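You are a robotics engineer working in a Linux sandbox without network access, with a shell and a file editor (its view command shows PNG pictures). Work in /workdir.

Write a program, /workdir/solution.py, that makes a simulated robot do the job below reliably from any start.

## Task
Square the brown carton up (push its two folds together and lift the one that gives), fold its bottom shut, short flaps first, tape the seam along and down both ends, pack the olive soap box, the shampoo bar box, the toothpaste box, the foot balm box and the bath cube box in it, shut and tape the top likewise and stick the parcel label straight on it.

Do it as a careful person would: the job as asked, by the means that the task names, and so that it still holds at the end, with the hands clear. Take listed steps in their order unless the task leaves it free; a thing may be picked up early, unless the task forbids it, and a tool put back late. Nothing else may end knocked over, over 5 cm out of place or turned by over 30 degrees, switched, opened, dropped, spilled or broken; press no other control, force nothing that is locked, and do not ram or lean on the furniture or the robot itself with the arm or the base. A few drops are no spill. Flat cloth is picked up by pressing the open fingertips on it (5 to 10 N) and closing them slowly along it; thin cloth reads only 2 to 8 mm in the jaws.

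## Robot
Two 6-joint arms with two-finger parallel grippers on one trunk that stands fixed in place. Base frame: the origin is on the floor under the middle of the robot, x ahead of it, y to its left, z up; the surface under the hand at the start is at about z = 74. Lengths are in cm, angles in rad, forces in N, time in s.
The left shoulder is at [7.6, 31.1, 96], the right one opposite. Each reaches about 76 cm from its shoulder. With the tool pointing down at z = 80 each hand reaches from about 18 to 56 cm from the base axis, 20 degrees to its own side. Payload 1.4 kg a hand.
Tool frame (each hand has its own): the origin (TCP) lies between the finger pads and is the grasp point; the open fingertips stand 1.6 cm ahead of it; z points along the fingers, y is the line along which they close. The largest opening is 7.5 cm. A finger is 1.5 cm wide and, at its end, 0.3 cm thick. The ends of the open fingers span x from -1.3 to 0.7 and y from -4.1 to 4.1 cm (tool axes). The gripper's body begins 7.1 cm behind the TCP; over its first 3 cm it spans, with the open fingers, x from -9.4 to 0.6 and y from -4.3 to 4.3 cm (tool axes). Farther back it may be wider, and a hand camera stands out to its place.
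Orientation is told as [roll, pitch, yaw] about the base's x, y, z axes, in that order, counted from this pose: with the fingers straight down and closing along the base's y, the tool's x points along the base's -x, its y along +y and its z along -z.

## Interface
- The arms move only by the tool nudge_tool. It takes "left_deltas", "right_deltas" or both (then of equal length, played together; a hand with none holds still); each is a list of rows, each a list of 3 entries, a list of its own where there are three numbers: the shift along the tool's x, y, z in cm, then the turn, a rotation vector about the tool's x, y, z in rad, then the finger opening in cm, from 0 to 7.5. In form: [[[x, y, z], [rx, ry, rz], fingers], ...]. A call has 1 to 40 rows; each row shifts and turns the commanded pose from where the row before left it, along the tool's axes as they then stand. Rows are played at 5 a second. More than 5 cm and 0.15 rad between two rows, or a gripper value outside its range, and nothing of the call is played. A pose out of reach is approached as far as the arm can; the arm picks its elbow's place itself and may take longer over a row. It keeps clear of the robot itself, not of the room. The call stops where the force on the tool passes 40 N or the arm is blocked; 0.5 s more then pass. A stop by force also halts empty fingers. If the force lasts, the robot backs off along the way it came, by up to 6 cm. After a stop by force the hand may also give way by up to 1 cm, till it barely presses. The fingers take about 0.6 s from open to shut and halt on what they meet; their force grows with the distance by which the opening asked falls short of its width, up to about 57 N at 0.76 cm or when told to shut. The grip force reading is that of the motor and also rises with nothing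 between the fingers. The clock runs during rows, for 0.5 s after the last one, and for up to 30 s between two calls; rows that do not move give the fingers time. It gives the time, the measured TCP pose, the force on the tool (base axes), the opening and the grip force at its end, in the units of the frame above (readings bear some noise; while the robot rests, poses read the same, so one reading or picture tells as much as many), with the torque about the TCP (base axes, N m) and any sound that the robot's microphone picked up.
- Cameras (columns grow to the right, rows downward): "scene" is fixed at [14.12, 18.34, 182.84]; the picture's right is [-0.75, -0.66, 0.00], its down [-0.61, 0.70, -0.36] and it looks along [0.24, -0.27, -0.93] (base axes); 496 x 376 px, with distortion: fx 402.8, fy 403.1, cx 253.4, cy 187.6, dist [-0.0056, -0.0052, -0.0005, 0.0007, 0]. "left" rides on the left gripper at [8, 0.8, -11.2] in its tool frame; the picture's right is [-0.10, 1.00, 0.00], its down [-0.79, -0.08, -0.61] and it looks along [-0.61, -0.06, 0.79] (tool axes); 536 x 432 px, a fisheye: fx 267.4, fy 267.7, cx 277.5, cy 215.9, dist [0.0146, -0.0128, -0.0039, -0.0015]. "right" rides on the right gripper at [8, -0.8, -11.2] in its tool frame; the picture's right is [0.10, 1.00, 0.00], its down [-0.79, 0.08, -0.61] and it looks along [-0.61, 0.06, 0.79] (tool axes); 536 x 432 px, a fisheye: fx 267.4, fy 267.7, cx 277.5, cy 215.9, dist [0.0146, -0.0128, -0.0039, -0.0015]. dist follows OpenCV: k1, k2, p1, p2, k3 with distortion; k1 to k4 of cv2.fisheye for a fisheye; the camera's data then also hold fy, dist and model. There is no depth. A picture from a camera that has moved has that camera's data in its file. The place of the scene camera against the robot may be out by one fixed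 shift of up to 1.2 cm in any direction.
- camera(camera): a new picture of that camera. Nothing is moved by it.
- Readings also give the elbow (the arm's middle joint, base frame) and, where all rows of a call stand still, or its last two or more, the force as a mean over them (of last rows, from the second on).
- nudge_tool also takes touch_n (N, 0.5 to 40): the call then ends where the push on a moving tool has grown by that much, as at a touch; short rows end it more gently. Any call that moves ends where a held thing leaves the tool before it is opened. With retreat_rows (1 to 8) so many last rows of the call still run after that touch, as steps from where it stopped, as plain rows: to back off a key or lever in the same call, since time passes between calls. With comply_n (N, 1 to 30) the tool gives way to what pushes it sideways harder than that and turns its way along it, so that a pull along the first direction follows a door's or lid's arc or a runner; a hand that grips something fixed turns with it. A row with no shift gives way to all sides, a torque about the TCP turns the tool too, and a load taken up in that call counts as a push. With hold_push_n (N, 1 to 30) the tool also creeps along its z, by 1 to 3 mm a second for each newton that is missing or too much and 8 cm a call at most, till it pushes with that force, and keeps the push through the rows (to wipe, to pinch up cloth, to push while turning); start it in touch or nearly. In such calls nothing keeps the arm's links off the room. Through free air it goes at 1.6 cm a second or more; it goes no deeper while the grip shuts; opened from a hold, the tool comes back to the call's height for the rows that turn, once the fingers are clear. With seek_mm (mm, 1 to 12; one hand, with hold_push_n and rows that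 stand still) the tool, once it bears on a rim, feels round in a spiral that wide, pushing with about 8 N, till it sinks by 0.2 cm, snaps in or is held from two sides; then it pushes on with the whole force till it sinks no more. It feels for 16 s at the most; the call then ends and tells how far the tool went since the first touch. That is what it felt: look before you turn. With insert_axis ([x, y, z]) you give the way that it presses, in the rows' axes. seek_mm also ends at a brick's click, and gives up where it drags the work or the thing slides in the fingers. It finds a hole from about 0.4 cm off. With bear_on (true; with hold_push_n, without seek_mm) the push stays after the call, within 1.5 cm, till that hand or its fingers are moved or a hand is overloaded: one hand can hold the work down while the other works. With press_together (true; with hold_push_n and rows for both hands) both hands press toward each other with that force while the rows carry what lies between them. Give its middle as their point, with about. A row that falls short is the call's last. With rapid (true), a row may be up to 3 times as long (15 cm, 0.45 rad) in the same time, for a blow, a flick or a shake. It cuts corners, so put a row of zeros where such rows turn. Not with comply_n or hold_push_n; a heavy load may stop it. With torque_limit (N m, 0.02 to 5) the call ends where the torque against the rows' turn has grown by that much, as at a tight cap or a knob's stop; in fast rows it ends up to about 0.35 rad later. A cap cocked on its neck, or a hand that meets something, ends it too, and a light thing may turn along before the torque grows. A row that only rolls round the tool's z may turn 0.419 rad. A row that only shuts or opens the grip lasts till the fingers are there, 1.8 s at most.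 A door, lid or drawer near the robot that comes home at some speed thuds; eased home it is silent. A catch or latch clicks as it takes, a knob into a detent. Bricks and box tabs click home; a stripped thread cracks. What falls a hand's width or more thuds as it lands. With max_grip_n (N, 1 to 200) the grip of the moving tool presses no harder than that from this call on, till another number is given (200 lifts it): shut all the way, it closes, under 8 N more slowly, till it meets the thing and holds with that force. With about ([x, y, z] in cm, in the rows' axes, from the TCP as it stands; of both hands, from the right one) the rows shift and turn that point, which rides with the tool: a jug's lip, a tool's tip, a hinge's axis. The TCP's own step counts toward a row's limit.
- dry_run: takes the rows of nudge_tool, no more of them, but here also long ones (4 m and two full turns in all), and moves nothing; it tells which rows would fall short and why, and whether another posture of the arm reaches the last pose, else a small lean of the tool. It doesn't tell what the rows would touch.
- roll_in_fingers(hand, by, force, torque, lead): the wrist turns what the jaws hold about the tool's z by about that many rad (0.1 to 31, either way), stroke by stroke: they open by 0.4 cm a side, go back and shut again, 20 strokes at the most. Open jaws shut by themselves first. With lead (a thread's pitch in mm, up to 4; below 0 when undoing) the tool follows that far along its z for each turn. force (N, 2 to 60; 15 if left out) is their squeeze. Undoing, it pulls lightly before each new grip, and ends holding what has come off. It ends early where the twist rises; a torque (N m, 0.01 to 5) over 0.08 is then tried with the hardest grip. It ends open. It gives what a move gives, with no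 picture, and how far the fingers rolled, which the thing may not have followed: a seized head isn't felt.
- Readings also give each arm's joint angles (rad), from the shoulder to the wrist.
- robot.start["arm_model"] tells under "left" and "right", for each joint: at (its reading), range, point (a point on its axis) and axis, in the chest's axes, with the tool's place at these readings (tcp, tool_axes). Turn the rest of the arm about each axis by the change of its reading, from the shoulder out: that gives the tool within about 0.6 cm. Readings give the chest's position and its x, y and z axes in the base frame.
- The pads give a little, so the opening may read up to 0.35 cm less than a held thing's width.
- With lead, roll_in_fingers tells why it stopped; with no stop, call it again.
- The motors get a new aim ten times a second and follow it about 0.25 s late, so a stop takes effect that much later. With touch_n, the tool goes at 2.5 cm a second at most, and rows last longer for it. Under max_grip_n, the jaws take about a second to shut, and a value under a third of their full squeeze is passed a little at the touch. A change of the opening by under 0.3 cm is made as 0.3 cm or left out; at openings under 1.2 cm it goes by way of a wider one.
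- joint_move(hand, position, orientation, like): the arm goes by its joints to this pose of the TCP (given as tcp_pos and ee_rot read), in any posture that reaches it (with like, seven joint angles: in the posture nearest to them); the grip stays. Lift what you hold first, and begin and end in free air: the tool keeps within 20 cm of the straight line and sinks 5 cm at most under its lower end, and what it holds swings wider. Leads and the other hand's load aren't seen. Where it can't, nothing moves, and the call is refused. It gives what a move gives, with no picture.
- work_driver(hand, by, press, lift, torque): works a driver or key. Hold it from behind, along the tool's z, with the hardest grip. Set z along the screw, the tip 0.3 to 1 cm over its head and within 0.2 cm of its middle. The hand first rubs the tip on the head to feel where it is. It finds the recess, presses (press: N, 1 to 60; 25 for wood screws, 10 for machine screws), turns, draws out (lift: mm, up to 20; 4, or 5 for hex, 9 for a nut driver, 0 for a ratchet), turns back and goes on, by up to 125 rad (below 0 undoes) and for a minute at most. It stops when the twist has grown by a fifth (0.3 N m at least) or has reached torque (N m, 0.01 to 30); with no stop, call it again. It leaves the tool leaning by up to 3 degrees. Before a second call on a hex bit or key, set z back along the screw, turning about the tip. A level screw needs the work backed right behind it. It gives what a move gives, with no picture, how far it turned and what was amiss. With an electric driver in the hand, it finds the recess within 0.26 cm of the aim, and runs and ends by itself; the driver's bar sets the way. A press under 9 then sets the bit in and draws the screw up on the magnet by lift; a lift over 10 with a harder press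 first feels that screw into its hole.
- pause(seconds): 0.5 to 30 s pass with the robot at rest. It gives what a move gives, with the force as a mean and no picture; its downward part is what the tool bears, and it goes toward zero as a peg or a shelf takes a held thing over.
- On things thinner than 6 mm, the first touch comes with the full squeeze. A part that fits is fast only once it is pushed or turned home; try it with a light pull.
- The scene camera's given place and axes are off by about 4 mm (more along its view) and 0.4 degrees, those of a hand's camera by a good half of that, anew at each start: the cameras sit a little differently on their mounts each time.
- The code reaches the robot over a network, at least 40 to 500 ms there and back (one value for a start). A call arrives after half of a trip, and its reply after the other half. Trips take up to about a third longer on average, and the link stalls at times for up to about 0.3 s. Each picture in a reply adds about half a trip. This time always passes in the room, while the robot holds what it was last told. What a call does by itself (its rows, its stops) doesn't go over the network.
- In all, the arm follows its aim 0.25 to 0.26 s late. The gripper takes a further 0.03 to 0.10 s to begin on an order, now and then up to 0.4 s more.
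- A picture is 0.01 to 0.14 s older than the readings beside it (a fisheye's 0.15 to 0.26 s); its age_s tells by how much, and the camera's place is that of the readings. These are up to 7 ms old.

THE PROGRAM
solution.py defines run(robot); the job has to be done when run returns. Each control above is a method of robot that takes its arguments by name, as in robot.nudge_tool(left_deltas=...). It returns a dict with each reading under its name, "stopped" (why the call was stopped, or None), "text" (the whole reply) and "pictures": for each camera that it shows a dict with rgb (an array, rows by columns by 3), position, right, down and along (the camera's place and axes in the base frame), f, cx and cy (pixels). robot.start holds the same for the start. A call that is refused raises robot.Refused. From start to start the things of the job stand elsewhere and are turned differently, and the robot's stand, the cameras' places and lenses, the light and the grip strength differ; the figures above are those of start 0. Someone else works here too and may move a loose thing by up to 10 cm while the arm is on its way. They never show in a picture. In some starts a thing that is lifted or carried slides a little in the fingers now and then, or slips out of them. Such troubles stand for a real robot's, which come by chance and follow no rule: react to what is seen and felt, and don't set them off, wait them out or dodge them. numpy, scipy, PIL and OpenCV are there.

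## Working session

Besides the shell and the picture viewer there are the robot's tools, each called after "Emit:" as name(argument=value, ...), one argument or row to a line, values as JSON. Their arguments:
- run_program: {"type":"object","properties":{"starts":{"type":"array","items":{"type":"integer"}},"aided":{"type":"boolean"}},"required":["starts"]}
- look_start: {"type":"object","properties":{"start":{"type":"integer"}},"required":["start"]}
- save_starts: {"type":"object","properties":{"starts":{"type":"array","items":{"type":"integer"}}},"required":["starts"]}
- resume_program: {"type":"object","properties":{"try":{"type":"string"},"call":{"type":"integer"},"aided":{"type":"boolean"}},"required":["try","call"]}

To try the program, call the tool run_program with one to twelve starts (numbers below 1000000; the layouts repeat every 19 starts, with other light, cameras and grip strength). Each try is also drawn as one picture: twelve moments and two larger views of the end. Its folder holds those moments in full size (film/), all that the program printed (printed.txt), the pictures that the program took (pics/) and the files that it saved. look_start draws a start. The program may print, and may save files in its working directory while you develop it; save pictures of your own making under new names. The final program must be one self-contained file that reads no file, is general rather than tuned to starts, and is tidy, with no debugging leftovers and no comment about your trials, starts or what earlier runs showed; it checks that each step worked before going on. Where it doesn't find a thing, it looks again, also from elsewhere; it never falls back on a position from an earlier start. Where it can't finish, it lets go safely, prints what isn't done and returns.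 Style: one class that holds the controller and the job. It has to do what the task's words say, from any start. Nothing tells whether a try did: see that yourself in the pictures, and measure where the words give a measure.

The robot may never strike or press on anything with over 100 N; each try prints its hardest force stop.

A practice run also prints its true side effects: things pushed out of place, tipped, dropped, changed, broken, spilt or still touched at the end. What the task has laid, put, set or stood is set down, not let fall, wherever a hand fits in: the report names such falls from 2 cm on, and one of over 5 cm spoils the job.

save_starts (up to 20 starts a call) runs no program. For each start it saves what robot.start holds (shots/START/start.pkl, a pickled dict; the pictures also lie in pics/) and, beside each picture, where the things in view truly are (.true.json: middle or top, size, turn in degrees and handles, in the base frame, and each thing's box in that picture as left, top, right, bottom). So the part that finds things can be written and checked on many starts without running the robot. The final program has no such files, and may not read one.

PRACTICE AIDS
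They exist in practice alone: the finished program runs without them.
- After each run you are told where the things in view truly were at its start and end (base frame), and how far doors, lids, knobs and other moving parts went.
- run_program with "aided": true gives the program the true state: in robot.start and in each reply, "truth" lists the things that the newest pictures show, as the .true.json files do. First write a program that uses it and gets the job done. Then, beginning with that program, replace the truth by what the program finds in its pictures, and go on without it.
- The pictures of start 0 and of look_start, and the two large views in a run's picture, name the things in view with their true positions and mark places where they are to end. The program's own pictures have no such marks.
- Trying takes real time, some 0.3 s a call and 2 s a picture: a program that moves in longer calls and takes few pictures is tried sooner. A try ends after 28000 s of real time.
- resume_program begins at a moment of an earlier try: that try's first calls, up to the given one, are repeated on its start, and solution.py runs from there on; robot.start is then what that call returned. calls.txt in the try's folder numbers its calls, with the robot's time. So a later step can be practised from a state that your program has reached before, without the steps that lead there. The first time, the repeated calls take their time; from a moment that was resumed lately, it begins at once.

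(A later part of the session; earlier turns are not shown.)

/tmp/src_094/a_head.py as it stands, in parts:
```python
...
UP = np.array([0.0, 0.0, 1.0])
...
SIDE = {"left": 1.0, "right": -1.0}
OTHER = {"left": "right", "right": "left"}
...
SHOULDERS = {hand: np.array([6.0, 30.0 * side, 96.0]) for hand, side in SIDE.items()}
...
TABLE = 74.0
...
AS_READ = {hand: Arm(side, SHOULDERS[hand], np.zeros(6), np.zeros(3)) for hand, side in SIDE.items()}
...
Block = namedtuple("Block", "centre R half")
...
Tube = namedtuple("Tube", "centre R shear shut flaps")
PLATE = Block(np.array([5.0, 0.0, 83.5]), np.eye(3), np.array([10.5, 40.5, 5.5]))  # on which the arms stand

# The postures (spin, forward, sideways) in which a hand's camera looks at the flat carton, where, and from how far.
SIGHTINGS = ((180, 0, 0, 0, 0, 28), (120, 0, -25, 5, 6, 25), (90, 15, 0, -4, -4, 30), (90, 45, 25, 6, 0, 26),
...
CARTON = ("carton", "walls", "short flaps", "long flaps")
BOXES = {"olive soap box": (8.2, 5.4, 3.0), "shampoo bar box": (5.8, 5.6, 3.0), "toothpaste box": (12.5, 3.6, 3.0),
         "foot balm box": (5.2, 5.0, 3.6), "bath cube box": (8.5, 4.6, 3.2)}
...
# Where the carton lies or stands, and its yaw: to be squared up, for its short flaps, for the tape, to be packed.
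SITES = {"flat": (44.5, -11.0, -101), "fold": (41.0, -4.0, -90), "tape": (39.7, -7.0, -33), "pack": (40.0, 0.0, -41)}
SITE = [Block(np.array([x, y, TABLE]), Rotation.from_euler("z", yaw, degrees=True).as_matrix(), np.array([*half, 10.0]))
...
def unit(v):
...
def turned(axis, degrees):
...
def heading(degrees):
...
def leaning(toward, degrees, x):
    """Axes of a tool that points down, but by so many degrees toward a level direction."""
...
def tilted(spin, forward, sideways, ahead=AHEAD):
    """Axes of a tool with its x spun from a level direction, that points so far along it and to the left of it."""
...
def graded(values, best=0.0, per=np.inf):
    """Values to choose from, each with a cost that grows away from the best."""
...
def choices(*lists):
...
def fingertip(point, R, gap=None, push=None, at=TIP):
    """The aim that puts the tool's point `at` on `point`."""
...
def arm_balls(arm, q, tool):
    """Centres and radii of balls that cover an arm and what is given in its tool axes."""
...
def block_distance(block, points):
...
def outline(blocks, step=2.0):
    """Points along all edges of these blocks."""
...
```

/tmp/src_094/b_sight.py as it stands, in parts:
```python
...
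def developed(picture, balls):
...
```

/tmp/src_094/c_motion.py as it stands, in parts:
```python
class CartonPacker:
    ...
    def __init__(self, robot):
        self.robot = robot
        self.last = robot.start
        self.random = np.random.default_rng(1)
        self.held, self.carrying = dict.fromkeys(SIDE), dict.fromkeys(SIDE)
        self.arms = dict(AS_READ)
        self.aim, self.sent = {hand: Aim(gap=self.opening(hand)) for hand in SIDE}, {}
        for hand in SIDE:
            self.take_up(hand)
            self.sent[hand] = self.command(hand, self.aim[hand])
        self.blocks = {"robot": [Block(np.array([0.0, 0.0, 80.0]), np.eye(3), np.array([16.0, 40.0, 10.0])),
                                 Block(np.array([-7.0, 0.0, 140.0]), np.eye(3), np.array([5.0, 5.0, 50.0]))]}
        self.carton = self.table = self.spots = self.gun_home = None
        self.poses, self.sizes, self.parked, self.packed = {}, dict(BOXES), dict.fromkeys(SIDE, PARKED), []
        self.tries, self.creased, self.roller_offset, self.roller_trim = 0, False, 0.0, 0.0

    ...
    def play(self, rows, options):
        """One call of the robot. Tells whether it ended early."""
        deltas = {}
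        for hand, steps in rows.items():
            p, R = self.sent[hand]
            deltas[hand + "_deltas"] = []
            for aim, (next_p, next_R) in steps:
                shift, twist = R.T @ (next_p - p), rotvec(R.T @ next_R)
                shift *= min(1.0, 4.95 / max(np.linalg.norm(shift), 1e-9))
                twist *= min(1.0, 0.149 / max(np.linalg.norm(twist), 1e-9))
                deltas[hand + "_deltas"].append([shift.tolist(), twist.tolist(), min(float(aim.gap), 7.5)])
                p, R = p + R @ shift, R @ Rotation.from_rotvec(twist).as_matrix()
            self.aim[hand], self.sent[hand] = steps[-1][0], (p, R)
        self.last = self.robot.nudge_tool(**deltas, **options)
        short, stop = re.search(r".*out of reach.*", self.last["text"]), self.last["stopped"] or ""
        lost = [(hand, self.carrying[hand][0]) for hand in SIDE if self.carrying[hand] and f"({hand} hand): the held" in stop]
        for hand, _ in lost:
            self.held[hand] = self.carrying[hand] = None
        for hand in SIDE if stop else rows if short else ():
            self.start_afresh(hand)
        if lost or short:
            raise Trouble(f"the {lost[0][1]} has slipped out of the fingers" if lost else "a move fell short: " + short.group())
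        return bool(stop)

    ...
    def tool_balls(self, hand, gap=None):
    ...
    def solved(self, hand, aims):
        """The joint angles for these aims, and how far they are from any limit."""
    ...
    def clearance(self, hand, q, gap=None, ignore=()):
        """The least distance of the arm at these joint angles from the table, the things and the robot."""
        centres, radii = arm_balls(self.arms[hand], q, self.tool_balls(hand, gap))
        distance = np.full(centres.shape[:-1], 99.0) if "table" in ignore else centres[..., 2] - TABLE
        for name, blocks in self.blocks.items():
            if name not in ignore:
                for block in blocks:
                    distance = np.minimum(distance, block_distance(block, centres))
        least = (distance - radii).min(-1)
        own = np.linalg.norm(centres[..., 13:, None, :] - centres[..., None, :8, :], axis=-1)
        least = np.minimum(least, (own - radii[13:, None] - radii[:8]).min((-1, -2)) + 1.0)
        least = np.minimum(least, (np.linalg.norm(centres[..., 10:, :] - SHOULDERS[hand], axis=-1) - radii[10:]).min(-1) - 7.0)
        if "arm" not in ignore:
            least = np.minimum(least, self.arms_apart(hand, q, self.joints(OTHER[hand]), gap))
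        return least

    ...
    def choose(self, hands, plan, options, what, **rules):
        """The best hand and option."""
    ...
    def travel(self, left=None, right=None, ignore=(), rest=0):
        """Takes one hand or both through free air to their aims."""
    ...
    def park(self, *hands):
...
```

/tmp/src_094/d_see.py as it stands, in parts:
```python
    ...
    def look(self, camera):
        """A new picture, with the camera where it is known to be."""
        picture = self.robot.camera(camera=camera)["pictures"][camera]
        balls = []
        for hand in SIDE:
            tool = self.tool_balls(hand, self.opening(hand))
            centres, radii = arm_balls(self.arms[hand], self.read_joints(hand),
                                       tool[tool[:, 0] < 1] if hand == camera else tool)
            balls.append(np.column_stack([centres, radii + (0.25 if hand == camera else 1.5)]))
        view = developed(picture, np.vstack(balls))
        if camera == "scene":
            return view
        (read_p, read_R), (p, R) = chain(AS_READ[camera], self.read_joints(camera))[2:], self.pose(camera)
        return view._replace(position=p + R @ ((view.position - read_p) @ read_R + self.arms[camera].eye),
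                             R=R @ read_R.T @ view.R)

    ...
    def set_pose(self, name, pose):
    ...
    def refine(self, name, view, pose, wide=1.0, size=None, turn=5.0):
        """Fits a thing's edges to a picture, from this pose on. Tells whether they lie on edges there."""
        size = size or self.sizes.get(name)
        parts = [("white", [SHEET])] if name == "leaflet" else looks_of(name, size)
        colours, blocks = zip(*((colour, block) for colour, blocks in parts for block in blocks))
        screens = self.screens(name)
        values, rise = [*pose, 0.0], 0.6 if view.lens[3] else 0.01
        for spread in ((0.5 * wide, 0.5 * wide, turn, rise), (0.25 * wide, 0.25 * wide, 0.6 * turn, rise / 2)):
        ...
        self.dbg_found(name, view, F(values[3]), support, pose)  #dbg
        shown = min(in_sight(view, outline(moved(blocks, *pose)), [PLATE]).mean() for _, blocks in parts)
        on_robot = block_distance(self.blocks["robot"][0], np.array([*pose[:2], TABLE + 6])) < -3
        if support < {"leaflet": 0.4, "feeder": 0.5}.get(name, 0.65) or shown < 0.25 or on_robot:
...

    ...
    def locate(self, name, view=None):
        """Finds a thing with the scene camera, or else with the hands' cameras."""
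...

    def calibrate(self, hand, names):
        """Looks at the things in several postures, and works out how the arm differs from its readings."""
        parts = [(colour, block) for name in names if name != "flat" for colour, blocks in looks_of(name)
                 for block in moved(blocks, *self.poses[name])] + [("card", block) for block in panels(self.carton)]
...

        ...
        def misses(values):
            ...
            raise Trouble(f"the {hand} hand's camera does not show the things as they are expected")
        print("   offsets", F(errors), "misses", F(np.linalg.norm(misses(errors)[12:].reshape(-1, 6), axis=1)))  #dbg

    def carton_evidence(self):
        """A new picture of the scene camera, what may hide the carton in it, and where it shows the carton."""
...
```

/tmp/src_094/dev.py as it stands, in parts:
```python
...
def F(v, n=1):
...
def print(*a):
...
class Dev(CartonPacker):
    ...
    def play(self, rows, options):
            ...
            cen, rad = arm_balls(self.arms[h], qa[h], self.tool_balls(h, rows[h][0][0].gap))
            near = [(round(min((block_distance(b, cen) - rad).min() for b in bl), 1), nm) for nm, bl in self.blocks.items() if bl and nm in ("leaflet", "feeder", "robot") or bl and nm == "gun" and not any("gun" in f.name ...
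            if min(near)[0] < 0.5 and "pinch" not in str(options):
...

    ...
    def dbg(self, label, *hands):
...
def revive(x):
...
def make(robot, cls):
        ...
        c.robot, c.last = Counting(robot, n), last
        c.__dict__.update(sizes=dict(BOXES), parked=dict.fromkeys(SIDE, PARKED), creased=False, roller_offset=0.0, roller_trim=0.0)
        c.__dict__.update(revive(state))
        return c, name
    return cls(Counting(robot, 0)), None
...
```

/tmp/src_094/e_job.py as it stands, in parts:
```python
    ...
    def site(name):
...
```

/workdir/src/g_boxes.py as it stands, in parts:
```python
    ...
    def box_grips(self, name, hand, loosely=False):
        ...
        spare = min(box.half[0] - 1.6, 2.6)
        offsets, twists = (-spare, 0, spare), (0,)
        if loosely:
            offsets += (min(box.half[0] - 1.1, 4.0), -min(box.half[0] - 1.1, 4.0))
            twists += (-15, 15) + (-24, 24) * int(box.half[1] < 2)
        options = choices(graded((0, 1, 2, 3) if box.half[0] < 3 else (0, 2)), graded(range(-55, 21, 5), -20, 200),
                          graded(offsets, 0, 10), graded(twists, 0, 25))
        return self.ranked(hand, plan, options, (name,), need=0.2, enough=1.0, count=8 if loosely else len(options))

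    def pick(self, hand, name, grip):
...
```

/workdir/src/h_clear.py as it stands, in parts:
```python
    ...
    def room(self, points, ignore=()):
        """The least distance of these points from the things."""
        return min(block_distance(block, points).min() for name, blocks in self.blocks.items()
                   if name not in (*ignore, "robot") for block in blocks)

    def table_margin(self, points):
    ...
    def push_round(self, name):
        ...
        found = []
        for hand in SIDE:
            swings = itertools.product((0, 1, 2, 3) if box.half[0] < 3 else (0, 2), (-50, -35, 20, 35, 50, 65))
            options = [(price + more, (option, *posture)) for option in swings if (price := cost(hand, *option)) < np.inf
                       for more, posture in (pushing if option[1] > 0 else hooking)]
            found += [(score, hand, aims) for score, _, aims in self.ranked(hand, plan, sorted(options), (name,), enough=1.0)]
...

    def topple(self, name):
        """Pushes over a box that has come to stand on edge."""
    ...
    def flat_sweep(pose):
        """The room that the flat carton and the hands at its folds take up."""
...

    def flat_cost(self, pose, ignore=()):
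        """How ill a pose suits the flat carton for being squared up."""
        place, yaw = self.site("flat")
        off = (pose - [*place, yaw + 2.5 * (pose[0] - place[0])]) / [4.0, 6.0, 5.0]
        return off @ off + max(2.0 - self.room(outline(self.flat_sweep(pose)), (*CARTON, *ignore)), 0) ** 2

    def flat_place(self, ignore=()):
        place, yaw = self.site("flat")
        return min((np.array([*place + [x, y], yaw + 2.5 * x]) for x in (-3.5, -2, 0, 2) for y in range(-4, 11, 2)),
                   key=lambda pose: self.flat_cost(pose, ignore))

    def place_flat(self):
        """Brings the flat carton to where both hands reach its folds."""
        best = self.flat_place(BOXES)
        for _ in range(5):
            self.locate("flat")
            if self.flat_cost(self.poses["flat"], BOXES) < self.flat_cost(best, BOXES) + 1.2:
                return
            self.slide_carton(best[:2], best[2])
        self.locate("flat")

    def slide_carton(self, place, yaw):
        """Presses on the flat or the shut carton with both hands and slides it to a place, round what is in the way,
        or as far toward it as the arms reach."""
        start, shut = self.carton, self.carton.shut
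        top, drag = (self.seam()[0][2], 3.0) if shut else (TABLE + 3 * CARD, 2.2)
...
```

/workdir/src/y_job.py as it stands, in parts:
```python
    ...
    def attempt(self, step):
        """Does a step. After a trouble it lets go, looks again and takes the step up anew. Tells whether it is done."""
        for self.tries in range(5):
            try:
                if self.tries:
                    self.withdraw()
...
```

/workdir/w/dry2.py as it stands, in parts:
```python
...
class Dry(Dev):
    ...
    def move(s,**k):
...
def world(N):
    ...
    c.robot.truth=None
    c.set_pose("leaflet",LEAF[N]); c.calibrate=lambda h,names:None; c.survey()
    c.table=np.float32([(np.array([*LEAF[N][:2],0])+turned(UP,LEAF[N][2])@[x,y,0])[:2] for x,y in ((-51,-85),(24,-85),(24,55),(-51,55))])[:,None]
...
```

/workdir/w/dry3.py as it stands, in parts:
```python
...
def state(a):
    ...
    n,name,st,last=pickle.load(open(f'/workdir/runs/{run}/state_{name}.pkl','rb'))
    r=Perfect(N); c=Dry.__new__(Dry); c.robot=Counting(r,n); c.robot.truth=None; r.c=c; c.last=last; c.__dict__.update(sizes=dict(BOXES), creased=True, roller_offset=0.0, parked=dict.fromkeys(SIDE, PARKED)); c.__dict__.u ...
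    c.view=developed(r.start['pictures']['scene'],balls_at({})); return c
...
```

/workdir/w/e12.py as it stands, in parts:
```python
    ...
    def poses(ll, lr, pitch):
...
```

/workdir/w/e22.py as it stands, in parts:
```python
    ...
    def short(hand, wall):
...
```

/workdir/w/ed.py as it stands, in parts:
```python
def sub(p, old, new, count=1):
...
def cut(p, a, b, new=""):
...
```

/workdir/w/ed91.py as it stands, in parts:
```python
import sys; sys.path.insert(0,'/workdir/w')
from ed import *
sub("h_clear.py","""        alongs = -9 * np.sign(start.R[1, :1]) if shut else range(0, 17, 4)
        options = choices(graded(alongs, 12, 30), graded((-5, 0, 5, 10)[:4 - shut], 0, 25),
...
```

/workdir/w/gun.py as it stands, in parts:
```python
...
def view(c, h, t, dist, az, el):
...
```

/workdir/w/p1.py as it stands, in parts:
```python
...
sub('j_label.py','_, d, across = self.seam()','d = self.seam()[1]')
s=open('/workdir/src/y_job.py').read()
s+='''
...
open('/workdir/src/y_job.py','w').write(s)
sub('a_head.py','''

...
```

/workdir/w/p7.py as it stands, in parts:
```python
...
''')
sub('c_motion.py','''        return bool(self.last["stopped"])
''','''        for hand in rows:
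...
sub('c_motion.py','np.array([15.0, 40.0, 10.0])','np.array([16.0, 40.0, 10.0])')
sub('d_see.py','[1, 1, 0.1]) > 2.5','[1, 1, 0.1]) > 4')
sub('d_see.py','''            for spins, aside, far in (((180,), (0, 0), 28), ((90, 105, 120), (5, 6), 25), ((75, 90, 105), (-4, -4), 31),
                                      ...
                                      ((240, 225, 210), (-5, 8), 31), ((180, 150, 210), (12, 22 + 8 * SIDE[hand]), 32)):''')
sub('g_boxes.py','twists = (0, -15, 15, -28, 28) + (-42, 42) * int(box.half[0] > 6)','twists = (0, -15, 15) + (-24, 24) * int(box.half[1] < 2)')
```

```bash
cd /workdir && cat > /tmp/sh.py <<'EOF'
import re,glob,numpy as np
rows=[]
for f in sorted(glob.glob('/workdir/runs/08[679]_start*/log.txt')+glob.glob('/workdir/runs/095_start*/log.txt')):
    T=open(f).read().split('== survey')[0]
    o=re.findall(r"offsets \(([^)]*)\)",T); e=re.findall(r"s\] (?:flat|olive|shampoo|toothpa|foot|bath).*err \(([^)]*)\)",T)[-6:]
    if len(o)==2 and e:
        o=np.array([x.split() for x in o],float)[:,6:8]*[0.9,1.0]; e=np.median(np.array([x.split() for x in e],float)[:,:2],0)
        rows.append([*o[0],*o[1],*e])
R=np.array(rows); print(len(R)); m=(R[:,:2]+R[:,2:4])/2
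print("err rms",R[:,4:].std(0),"mean",R[:,4:].mean(0),"max",np.abs(R[:,4:]).max(0)); d=R[:,4:]-m; print("after",d.std(0),d.mean(0),np.abs(d).max(0)); print("l-r",(R[:,:2]-R[:,2:4]).std(0),(R[:,:2]-R[:,2:4]).mean(0))
for k in (0,1): print(np.polyfit(m[:,k],R[:,4+k],1))
EOF
python3 /tmp/sh.py
```

```text
48
err rms [0.66704416 0.73321199] mean [0.0375     0.07291667] max [2.1 1.6]
after [0.12507758 0.15556796] [0.151875   0.08333333] [0.46 0.45]
l-r [0.2996013  0.11895085] [-0.42375     0.25416667]
[1.08256128 0.16131795]
[1.06366331 0.08399649]
```

```bash
cd /workdir && grep -n "def developed" -A22 src/b_sight.py; cat w/mc.py; grep -n "def dbg(" -A12 src/dev.py; grep -n "def true_carton" -A16 src/dev.py
```

```text
11:def developed(picture, balls):
12-    logs = np.log(cv2.GaussianBlur(np.asarray(picture["rgb"], np.float32), (0, 0), 0.6) + 6)
13-    tint, light = logs[..., [0, 2]] - logs[..., [1]], logs.mean(-1)
14-    u, _, v = np.linalg.svd(np.column_stack([picture[axis] for axis in ("right", "down", "along")]))
15-    lens = (np.array([picture["f"], picture.get("fy", picture["f"])]), np.array([picture["cx"], picture["cy"]]),
16-            np.array(picture.get("dist", np.zeros(5)), float), picture.get("model") == "fisheye")
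17-    view = View(tint, light, np.array(picture["position"], float), u @ v, lens, balls)
18-    pale = (light > 3.9) & (np.abs(tint - [0.05, -0.07]).max(-1) < 0.16)
19-    if not lens[3]:
20-        pale &= shadow_of(view, [level_block(48, -12, TABLE, (56, 120, 0))]) > 0
21-    counts, reds, blues = np.histogram2d(*tint[pale].T, bins=60, range=[[-0.3, 0.3]] * 2)
22-    red, blue = np.unravel_index(ndimage.gaussian_filter(counts, 1.5).argmax(), counts.shape)
23-    tint -= np.array([reds[red], blues[blue]], np.float32) + 0.005
24-    grey = pale & (np.abs(tint).max(-1) < 0.04)
25-    return view._replace(tint=tint, light=light - (np.median(light[grey]) if grey.any() else 4.8))
26-
27-
28-def through_lens(lens, local):
29-    """The pixels of points that are given in the camera's axes."""
30-    focal, centre, k, fisheye = lens
31-    if fisheye:
32-        r = np.hypot(local[..., 0], local[..., 1]) + 1e-9
33-        angle = np.minimum(np.arctan2(r, local[..., 2]), 1.35)
"""mc.py 'range(a,b)' [stages] : dry runs with jitter of arms, things and carton (seed%19 = layout)"""
from dry2 import *
from off import _print
class Jit(Dry):
    def see_carton(s,*a,**k):
        if s.jit:
            t=s.carton; g=s.rng
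            s.note(on_table(t._replace(centre=t.centre+[*g.normal(0,0.9,2),0],R=turned(UP,g.normal(0,2.5))@t.R)))
        s.jit=False
        return super().see_carton()
    def lead_by_flaps(s,*a,**k):
        if k.get("alone"): s.acts.append("ALONE")
        super().lead_by_flaps(*a,**k); s.jit=True
    def stand_up(s,*a): super().stand_up(*a); s.jit=True
    def tip_over(s): super().tip_over(); s.jit=True
    def shut_long_flaps(s): super().shut_long_flaps(); s.jit=True
    def shut_short_flaps(s,**k): super().shut_short_flaps(**k); s.jit=True
    def tape(s): super().tape(); s.jit=True
    def shove(s,name):
        """the outside move"""
        for _ in range(50):
            by=s.rng.uniform(4,10)*heading(s.rng.uniform(0,360))
            if name=="carton":
                if s.carton.shear<10: name="flat"
                else:
                    t=s.carton._replace(centre=s.carton.centre+by); pts=outline(panels(t))
                    if s.room(pts,CARTON)>1 and pts[:,0].min()>21: s.note(t); s.acts.append("SHOVE carton"+F(by[:2],0)); return
                    continue
            p=s.poses[name]+[*by[:2],s.rng.uniform(-15,15)]
            pts=outline(moved(bulk_of(name),*p))
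            if s.room(pts,(name,*CARTON) if name=="flat" else (name,))>1 and pts[:,0].min()>20 and np.hypot(p[0]-6,abs(p[1])-30)<68:
                s.set_pose(name,p); s.acts.append("SHOVE "+name[:4]+F(p,0)); return
def jworld(seed):
    N=seed%19; c=world(N); c.__class__=Jit; c.rng=g=np.random.default_rng(seed); c.jit=False
    for hand,side in SIDE.items():
        v=np.clip(g.normal(size=12),-2,2)
        offsets=np.radians([0,0.4,0.6,0,0,0]+v[:6]*[0.8,0.6,0.6,3.5,1.7,1.7])
        astray=chain(AS_READ[hand],WORKING+offsets)[2]-chain(AS_READ[hand],WORKING)[2]
        q=c.joints(hand); c.arms[hand]=Arm(side,SHOULDERS[hand]-astray+v[6:9]*[0.9,1.0,0.3],offsets,0*v[9:])
        c.aim[hand]=Aim(*chain(c.arms[hand],q)[2:],c.aim[hand].gap,np.zeros(3),TIP)
    if '-m' in sys.argv:
        def local(M,p): L=LEAF[M]; return np.array([*(turned(UP,-L[2])@[p[0]-L[0],p[1]-L[1],0])[:2],p[2]-L[2]])
        def there(p): L=LEAF[N]; return np.array([*(turned(UP,L[2])@[p[0],p[1],0]+[L[0],L[1],0])[:2],p[2]+L[2]])
        for n in BOXES: del c.blocks[n]
        for n in ("gun","flat","feeder",*BOXES):
            for _ in range(300):
                if n in BOXES:
                    M=int(g.integers(19)); t=truth(M).get(g.choice(list(BOXES)))
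                    if not t: continue
                    p=there(local(M,[*t['centre'][:2],0])+[*g.normal(0,2,2),g.uniform(0,180)])
                else: p=c.poses[n]+[*g.normal(0,1.2,2),g.normal(0,4)]
                pts=outline(moved(bulk_of(n),*p))
                if c.room(pts,(n,*CARTON) if n=="flat" else (n,))>(3 if n in BOXES else 0) and (n not in BOXES or pts[:,0].min()>17 and np.hypot(p[0]-6,abs(p[1])-30)<69): c.set_pose(n,p); break
            else: c.set_pose(n,c.poses[n])
    return c
if __name__=="__main__":
  for seed in eval(sys.argv[1]):
    if seed%19==15 and '-15' not in sys.argv: continue
    t0=time.time(); c=jworld(seed); sts=ALL.split(";"); when=c.rng.integers(2*len(sts)) if '-s' in sys.argv else -1; res="ok"
    for k,st in enumerate(sts):
        if k==when: c.shove(c.rng.choice(["carton","carton","gun"]+[b for b in BOXES if b not in c.packed][:2]))
        try: eval("c."+st)
        except Trouble as e: res="TROUBLE "+st+" "+str(e)+" | "+" < ".join(f.name for f in traceback.extract_tb(e.__traceback__)[::-1][:4]); break
        except Exception: res="CRASH "+traceback.format_exc()[-400:]; break
    _print(seed,seed%19,res,*[a for a in c.acts if a[0] in "SAp" or a[0]=="[" and "robot in" not in a and "box" not in a or a.startswith("see") and a!="seelr"],f"t={c.last['time_s']:.0f} cpu={time.time()-t0:.0f}",flush=True)
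83:    def dbg(self, label, *hands):
84-        self.truth(label)
85-        if hands:
86-            print("      ", *[f"{h[0]}: e={F(self.point(h, self.aim[h].at) - self.aim[h].p - self.aim[h].R @ self.aim[h].at)} f={F(self.felt(h, self.aim[h].at))} g={self.opening(h)}" for h in hands], self.last["stopped"] or "")
87-
88-    def dbg_tips(self, what, fold, u):
89-        self.truth(what)
90-        print("      ", *[f"{h[0]}: {F([(self.point(h) - fold[h]) @ u, self.point(h)[2] - TABLE], 2)} f={F([self.felt(h) @ u, self.felt(h)[2]])}" for h in SIDE])
91-
92-    def dbg_roller(self, step):
93-        top, d, n = self.seam()
94-        at = self.aim["right"].at; p = self.point("right", at) - top; f = self.felt("right", at)
95-        c = (self.truth(quiet=True).get("brown carton") or {})
108:    def true_carton(self, E):
109-        T = self.truth("see", None, True)
110-        if not T:
111-            return None
112-        f = T.get("brown carton")
113-        if f is None:
114-            f = dict(T["inside"]) if "inside" in T else None
115-        ref = self.T["brown carton"] if f is None else f
116-        R = turned(UP, wrapped(ref["yaw"] - bearing(E.R[:, 0]), 180)) @ E.R
117-        W = {k: t["now"] for k, t in T.items() if "now" in t}
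118-        shear = W.get("left wall", W.get("right wall", 180 - W.get("back wall", 180 - E.shear)))
119-        if E.shut: shear = 90.0
120-        tube = E._replace(R=R, shear=shear)
121-        for name, ks in (("brown carton", (1, 3)), ("back wall", (1, 3)), ("left wall", (0, 2)), ("right wall", (0, 2))):
122-            if name in T:
123-                P = panels(tube)
124-                off = min((np.array(T[name]["centre"]) - P[k].centre for k in ks), key=np.linalg.norm)
```

```bash
cd /workdir && cat > w/ed92.py <<'EOF'
import sys; sys.path.insert(0,'/workdir/w')
from ed import *
# re-centre
sub("d_see.py","        view = developed(picture, np.vstack(balls))\n        if camera == \"scene\":\n            return view\n",
"        view = developed(picture, np.vstack(balls))\n        if camera == \"scene\":\n            return view._replace(position=view.position - self.scene_shift)\n")
sub("d_see.py","""        for hand in SIDE:
            self.calibrate(hand, [name for name in names if name not in missing and name != "leaflet"])
            self.park(hand)
""","""        shift = np.zeros(3)
        for hand in SIDE:
            shift[:2] += self.calibrate(hand, [name for name in names if name not in missing and name != "leaflet"]) / 2
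            self.park(hand)
        self.shift_scene(shift)
""")
sub("d_see.py","""    def calibrate(self, hand, names):
        \"\"\"Looks at the things in several postures, and works out how the arm differs from its readings.\"\"\"
""","""    def shift_scene(self, shift):
        \"\"\"Takes the scene camera, and all that was measured against it, to be out by so much.\"\"\"
        self.scene_shift = self.scene_shift + shift
        for hand in SIDE:
            self.arms[hand] = self.arms[hand]._replace(shoulder=self.arms[hand].shoulder - shift)
            self.aim[hand] = self.aim[hand]._replace(p=self.aim[hand].p - shift)
        for name, pose in self.poses.items():
            self.set_pose(name, pose - shift)

    def calibrate(self, hand, names):
        \"\"\"Looks at the things in several postures, and works out how the arm differs from its readings.
        Gives how far from its place the scene camera shows the arm's foot.\"\"\"
""")
sub("d_see.py","""F(np.linalg.norm(misses(errors)[12:].reshape(-1, 6), axis=1)))  #dbg
""","""F(np.linalg.norm(misses(errors)[12:].reshape(-1, 6), axis=1)))  #dbg
        return errors[6:8] * [0.9, 1.0]
""")
sub("c_motion.py","""        self.blocks = {"robot": [Block(np.array([0.0, 0.0, 80.0]), np.eye(3), np.array([16.0, 40.0, 10.0])),
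                                 Block(np.array([-7.0, 0.0, 140.0]), np.eye(3), np.array([5.0, 5.0, 50.0]))]}
        self.carton = self.table = self.spots = self.gun_home = None
""","""        self.blocks, self.scene_shift, self.body_margin = {}, np.zeros(3), 0.0
        self.carton = self.table = self.spots = self.gun_home = None
""")
sub("a_head.py","""# The postures (spin, forward, sideways) in which""","""BODY = [Block(np.array(centre, float), np.eye(3), np.array(half, float)) for centre, half in  # which the arms keep off
        (((0, 0, 80), (16, 40, 10)), ((0, 0, 83), (17, 43.4, 3.8)), ((-5, 0, 140), (7, 5, 50)))]

# The postures (spin, forward, sideways) in which""")
sub("a_head.py","# on which the arms stand\n\nBODY","# on which the arms stand\nBODY")
cut("c_motion.py","        centres, radii = arm_balls(self.arms[hand], q, self.tool_balls(hand, gap))\n        distance","        if \"arm\" not in ignore:",
'''        tool = self.tool_balls(hand, gap)
        (centres, radii), read = arm_balls(self.arms[hand], q, tool), arm_balls(AS_READ[hand], q, tool)[0]
        distance = np.minimum.reduce([block_distance(block, read) for block in BODY]) - self.body_margin
        if "table" not in ignore:
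            distance = np.minimum(distance, centres[..., 2] - TABLE)
        for name, blocks in self.blocks.items():
            if name not in ignore:
                for block in blocks:
                    distance = np.minimum(distance, block_distance(block, centres))
        least = (distance - radii).min(-1)
        own = np.linalg.norm(read[..., 13:, None, :] - read[..., None, :8, :], axis=-1)
        least = np.minimum(least, (own - radii[13:, None] - radii[:8]).min((-1, -2)) + 1.0)
        least = np.minimum(least, (np.linalg.norm(read[..., 10:, :] - SHOULDERS[hand], axis=-1) - radii[10:]).min(-1) - 7.0)
''')
sub("c_motion.py","""        for hand in SIDE if stop else rows if short else ():
""","""        self.body_margin += 0.7 * bool(short and "body" in short.group())
        for hand in SIDE if stop else rows if short else ():
""")
sub("y_job.py","        for self.tries in range(5):\n            try:\n                if self.tries:","        self.body_margin = 0.0\n        for self.tries in range(5):\n            try:\n                if self.tries:")
sub("d_see.py",'block_distance(self.blocks["robot"][0], np','block_distance(BODY[0], np')
sub("h_clear.py",'''        return min(block_distance(block, points).min() for name, blocks in self.blocks.items()
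                   if name not in (*ignore, "robot") for block in blocks)''','''        return min(block_distance(block, points).min() for name, blocks in self.blocks.items()
                   if name not in ignore for block in blocks)''')
sub("dev.py",'for nm, bl in self.blocks.items() if bl and nm in ("leaflet"','for nm, bl in [*self.blocks.items(), ("robot", BODY)] if bl and nm in ("leaflet"')
sub("dev.py","roller_offset=0.0, roller_trim=0.0)\n        c.__dict__.update(revive(state))\n","roller_offset=0.0, roller_trim=0.0, scene_shift=np.zeros(3), body_margin=0.0)\n        c.__dict__.update(revive(state)); c.blocks.pop('robot', None)\n")
# flat
sub("a_head.py",'"flat": (44.5, -11.0, -101)','"flat": (44.5, -11.0, -98)')
cut("h_clear.py","    def flat_cost(self","    def slide_carton",'''    def flat_cost(self, pose, ignore=()):
        """How ill a pose suits the flat carton for being squared up."""
        (place, yaw), u = self.site("flat"), heading(pose[2])
        off = (pose - [*place, yaw + 2.0 * (pose[0] - place[0])]) / [4.0, 6.0, 7.0]
        reach = self.solved("left", [fingertip([*pose[:2], TABLE] - 22 * u, leaning(u, 30, np.cross(u, UP)))])[1][0]
        cramped = max(2.0 - self.room(outline(self.flat_sweep(pose)), (*CARTON, *ignore)), 0)
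        return off @ off + cramped ** 2 + (max(0.35 - reach, 0) / 0.15) ** 2

    def flat_place(self, ignore=()):
        place, yaw = self.site("flat")
        return min((np.array([*place + [x, y], yaw + 2.0 * x + turn]) for x in (-3.5, -2, 0, 2) for y in range(-4, 11, 2)
                    for turn in (-4, 0, 4)), key=lambda pose: self.flat_cost(pose, ignore))

    def place_flat(self):
        """Brings the flat carton to where both hands reach its folds. Where it lags, the hands aim beyond."""
        best = self.flat_place(BOXES)
        for k in range(5):
            self.locate("flat")
            if self.flat_cost(self.poses["flat"], BOXES) < self.flat_cost(best, BOXES) + 1.2 + 0.3 * k:
                return
            goal = best + np.clip(0.6 * k * (best - self.poses["flat"]), [-2, -2, -4], [2, 2, 4])
            self.slide_carton(goal[:2], goal[2])
        self.locate("flat")

''')
# grips
sub("g_boxes.py","""        offsets, twists = (-spare, 0, spare), (0,)
        if loosely:
            offsets += (min(box.half[0] - 1.1, 4.0), -min(box.half[0] - 1.1, 4.0))
            twists += (-15, 15) + (-24, 24) * int(box.half[1] < 2)
        options = choices(graded((0, 1, 2, 3) if box.half[0] < 3 else (0, 2)), graded(range(-55, 21, 5), -20, 200),
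                          graded(offsets, 0, 10), graded(twists, 0, 25))
""","""        offsets, twists = (-spare, 0, spare), (0,)
        if loosely:
            offsets += (min(box.half[0] - 1.1, 4.0), -min(box.half[0] - 1.1, 4.0))
            twists += () if self.tries % 2 else (-15, 15) + (-24, 24) * int(box.half[1] < 2)
        options = choices(graded((0, 1, 2, 3) if box.half[0] < 3 else (0, 2)), graded(range(-55, 21, 5), -20, 200),
                          graded(offsets, 0, 10), graded(twists, 0, 25))
        options = [(cost, grip) for cost, grip in options if not grip[3] or grip[1] >= -50 and abs(grip[2]) <= spare]
""")
sub("h_clear.py","    def topple(self, name):",'''    def draw_nearer(self, name):
        """Presses on a far box and draws it over the table toward the left shoulder."""
        box = self.blocks[name][0]
        homeward, start = unit((SHOULDERS["left"] - box.centre) * [1, 1, 0]), self.room(outline([box]), (name,))

        def cost(shift):
            way = [outline([box._replace(centre=box.centre + share * shift)]) for share in (0.2, 0.4, 0.6, 0.8, 1)]
            room, far = min(self.room(points, (name,)) for points in way), np.hypot(*(box.centre + shift - SHOULDERS["left"])[:2])
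            if room < min(start, 0.7) or far > self.far(name) - 3 or self.table_margin(way[-1][:, :2]) < 1:
                return np.inf
            return max(far - 54, 0) / 4 + max(2.5 - room, 0) / 2 + np.linalg.norm(shift) / 20

        def plan(hand, shift, share, spin, lean):
            away = unit((box.centre - SHOULDERS[hand]) * [1, 1, 0])
            spot = box.centre + box.half[2] * UP - share * away / np.max(np.abs(away @ box.R)[:2] / (box.half[:2] - 1.1))
            R, pull = tilted(spin, lean, 0, away), 1.8 * unit(shift) - 5 * UP
            return [fingertip(spot + t * np.array(shift) + z * UP, R, 0.0, push) for t, z, push in
                    ((0, 3, None), (0, 0, -5 * UP), (0.1, 0, pull), (0.55, 0, pull), (1, 0, pull), (1, 0, None), (1, 3, None))]

        shifts = [length * turned(UP, turn) @ homeward for length in (6, 10, 14, 18) for turn in range(-60, 61, 15)]
        shifts = sorted((price, tuple(shift)) for shift in shifts if (price := cost(shift)) < np.inf)[:8]
        options = choices(shifts, graded((0, 0.5, 1), 0, 1.5), graded(self.SPINS), graded(range(30, 61, 5), 30, 40))
        hand, option = self.choose(SIDE, plan, options, "reach the " + name, ignore=(name,), need=0.2, enough=1.0)
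        aims = plan(hand, *option)
        self.park(OTHER[hand])
        self.travel(**{hand: aims[0]})
        self.move(**{hand: aims[1]}, step=1.0)
        self.dbg("pressed", hand)  #dbg
        self.move(**{hand: aims[2:-2]}, step=1.2, rest=1)
        self.dbg("drawn", hand)  #dbg
        self.move(**{hand: aims[-2:]}, step=1.5)
        self.set_pose(name, self.poses[name] + option[0])
        self.locate(name)

    SPINS = (0, 90, 270)

    def topple(self, name):''')
EOF
python3 w/ed92.py; sed -i 's/c.calibrate=lambda h,names:None/c.calibrate=lambda h,names:np.zeros(2)/' w/dry2.py; sed -i 's/parked=dict.fromkeys(SIDE, PARKED)); c.__dict__.update(revive(st));/parked=dict.fromkeys(SIDE, PARKED), scene_shift=np.zeros(3), body_margin=0.0); c.__dict__.update(revive(st)); c.blocks.pop("robot",None);/' w/dry3.py
sed -i 's/SHOULDERS\[hand\]-astray+v\[6:9\]\*\[0.9,1.0,0.3\]/SHOULDERS[hand]-astray+v[6:9]*[0.3,0.2,0.3]/' w/mc.py
for s in "(0,)" "(90,270)"; do w/py dry3.py 095_317:survey "__setattr__('SPINS',$s);draw_nearer('bath cube box');park();draw_nearer('foot balm box')" -v | cut -c1-250 | grep -v "e=("; done
```

```text
095_317:survey TROUBLE draw_nearer('bath cube box') there is no way to reach the bath cube box | choose < draw_nearer < <module> < <module> cpu=0
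   choose reach the bath cube box [(-1.25, 'left', ((-8.18, 11.36, 0.0), 0, 90, 45)), (-1.12, 'right', ((-8.18, 11.36, 0.0), 0, 90, 40))]
   choose reach the foot balm box [(-4.29, 'right', ((-5.42, 12.90, 0.0), 0, 90, 30))]
095_317:survey ok [r -0.1 bath cube box in move] [r -0.0 foot balm box in move] cpu=1
```

```bash
cd /workdir; wc -l src/*.py
```

```text
   299 src/a_head.py
   315 src/b_sight.py
   363 src/c_motion.py
   294 src/d_see.py
   243 src/dev.py
   287 src/e_job.py
   341 src/f_flaps.py
   180 src/g_boxes.py
   248 src/h_clear.py
    96 src/i_gun.py
   102 src/j_label.py
   200 src/y_job.py
     4 src/z_run.py
  2972 total
```

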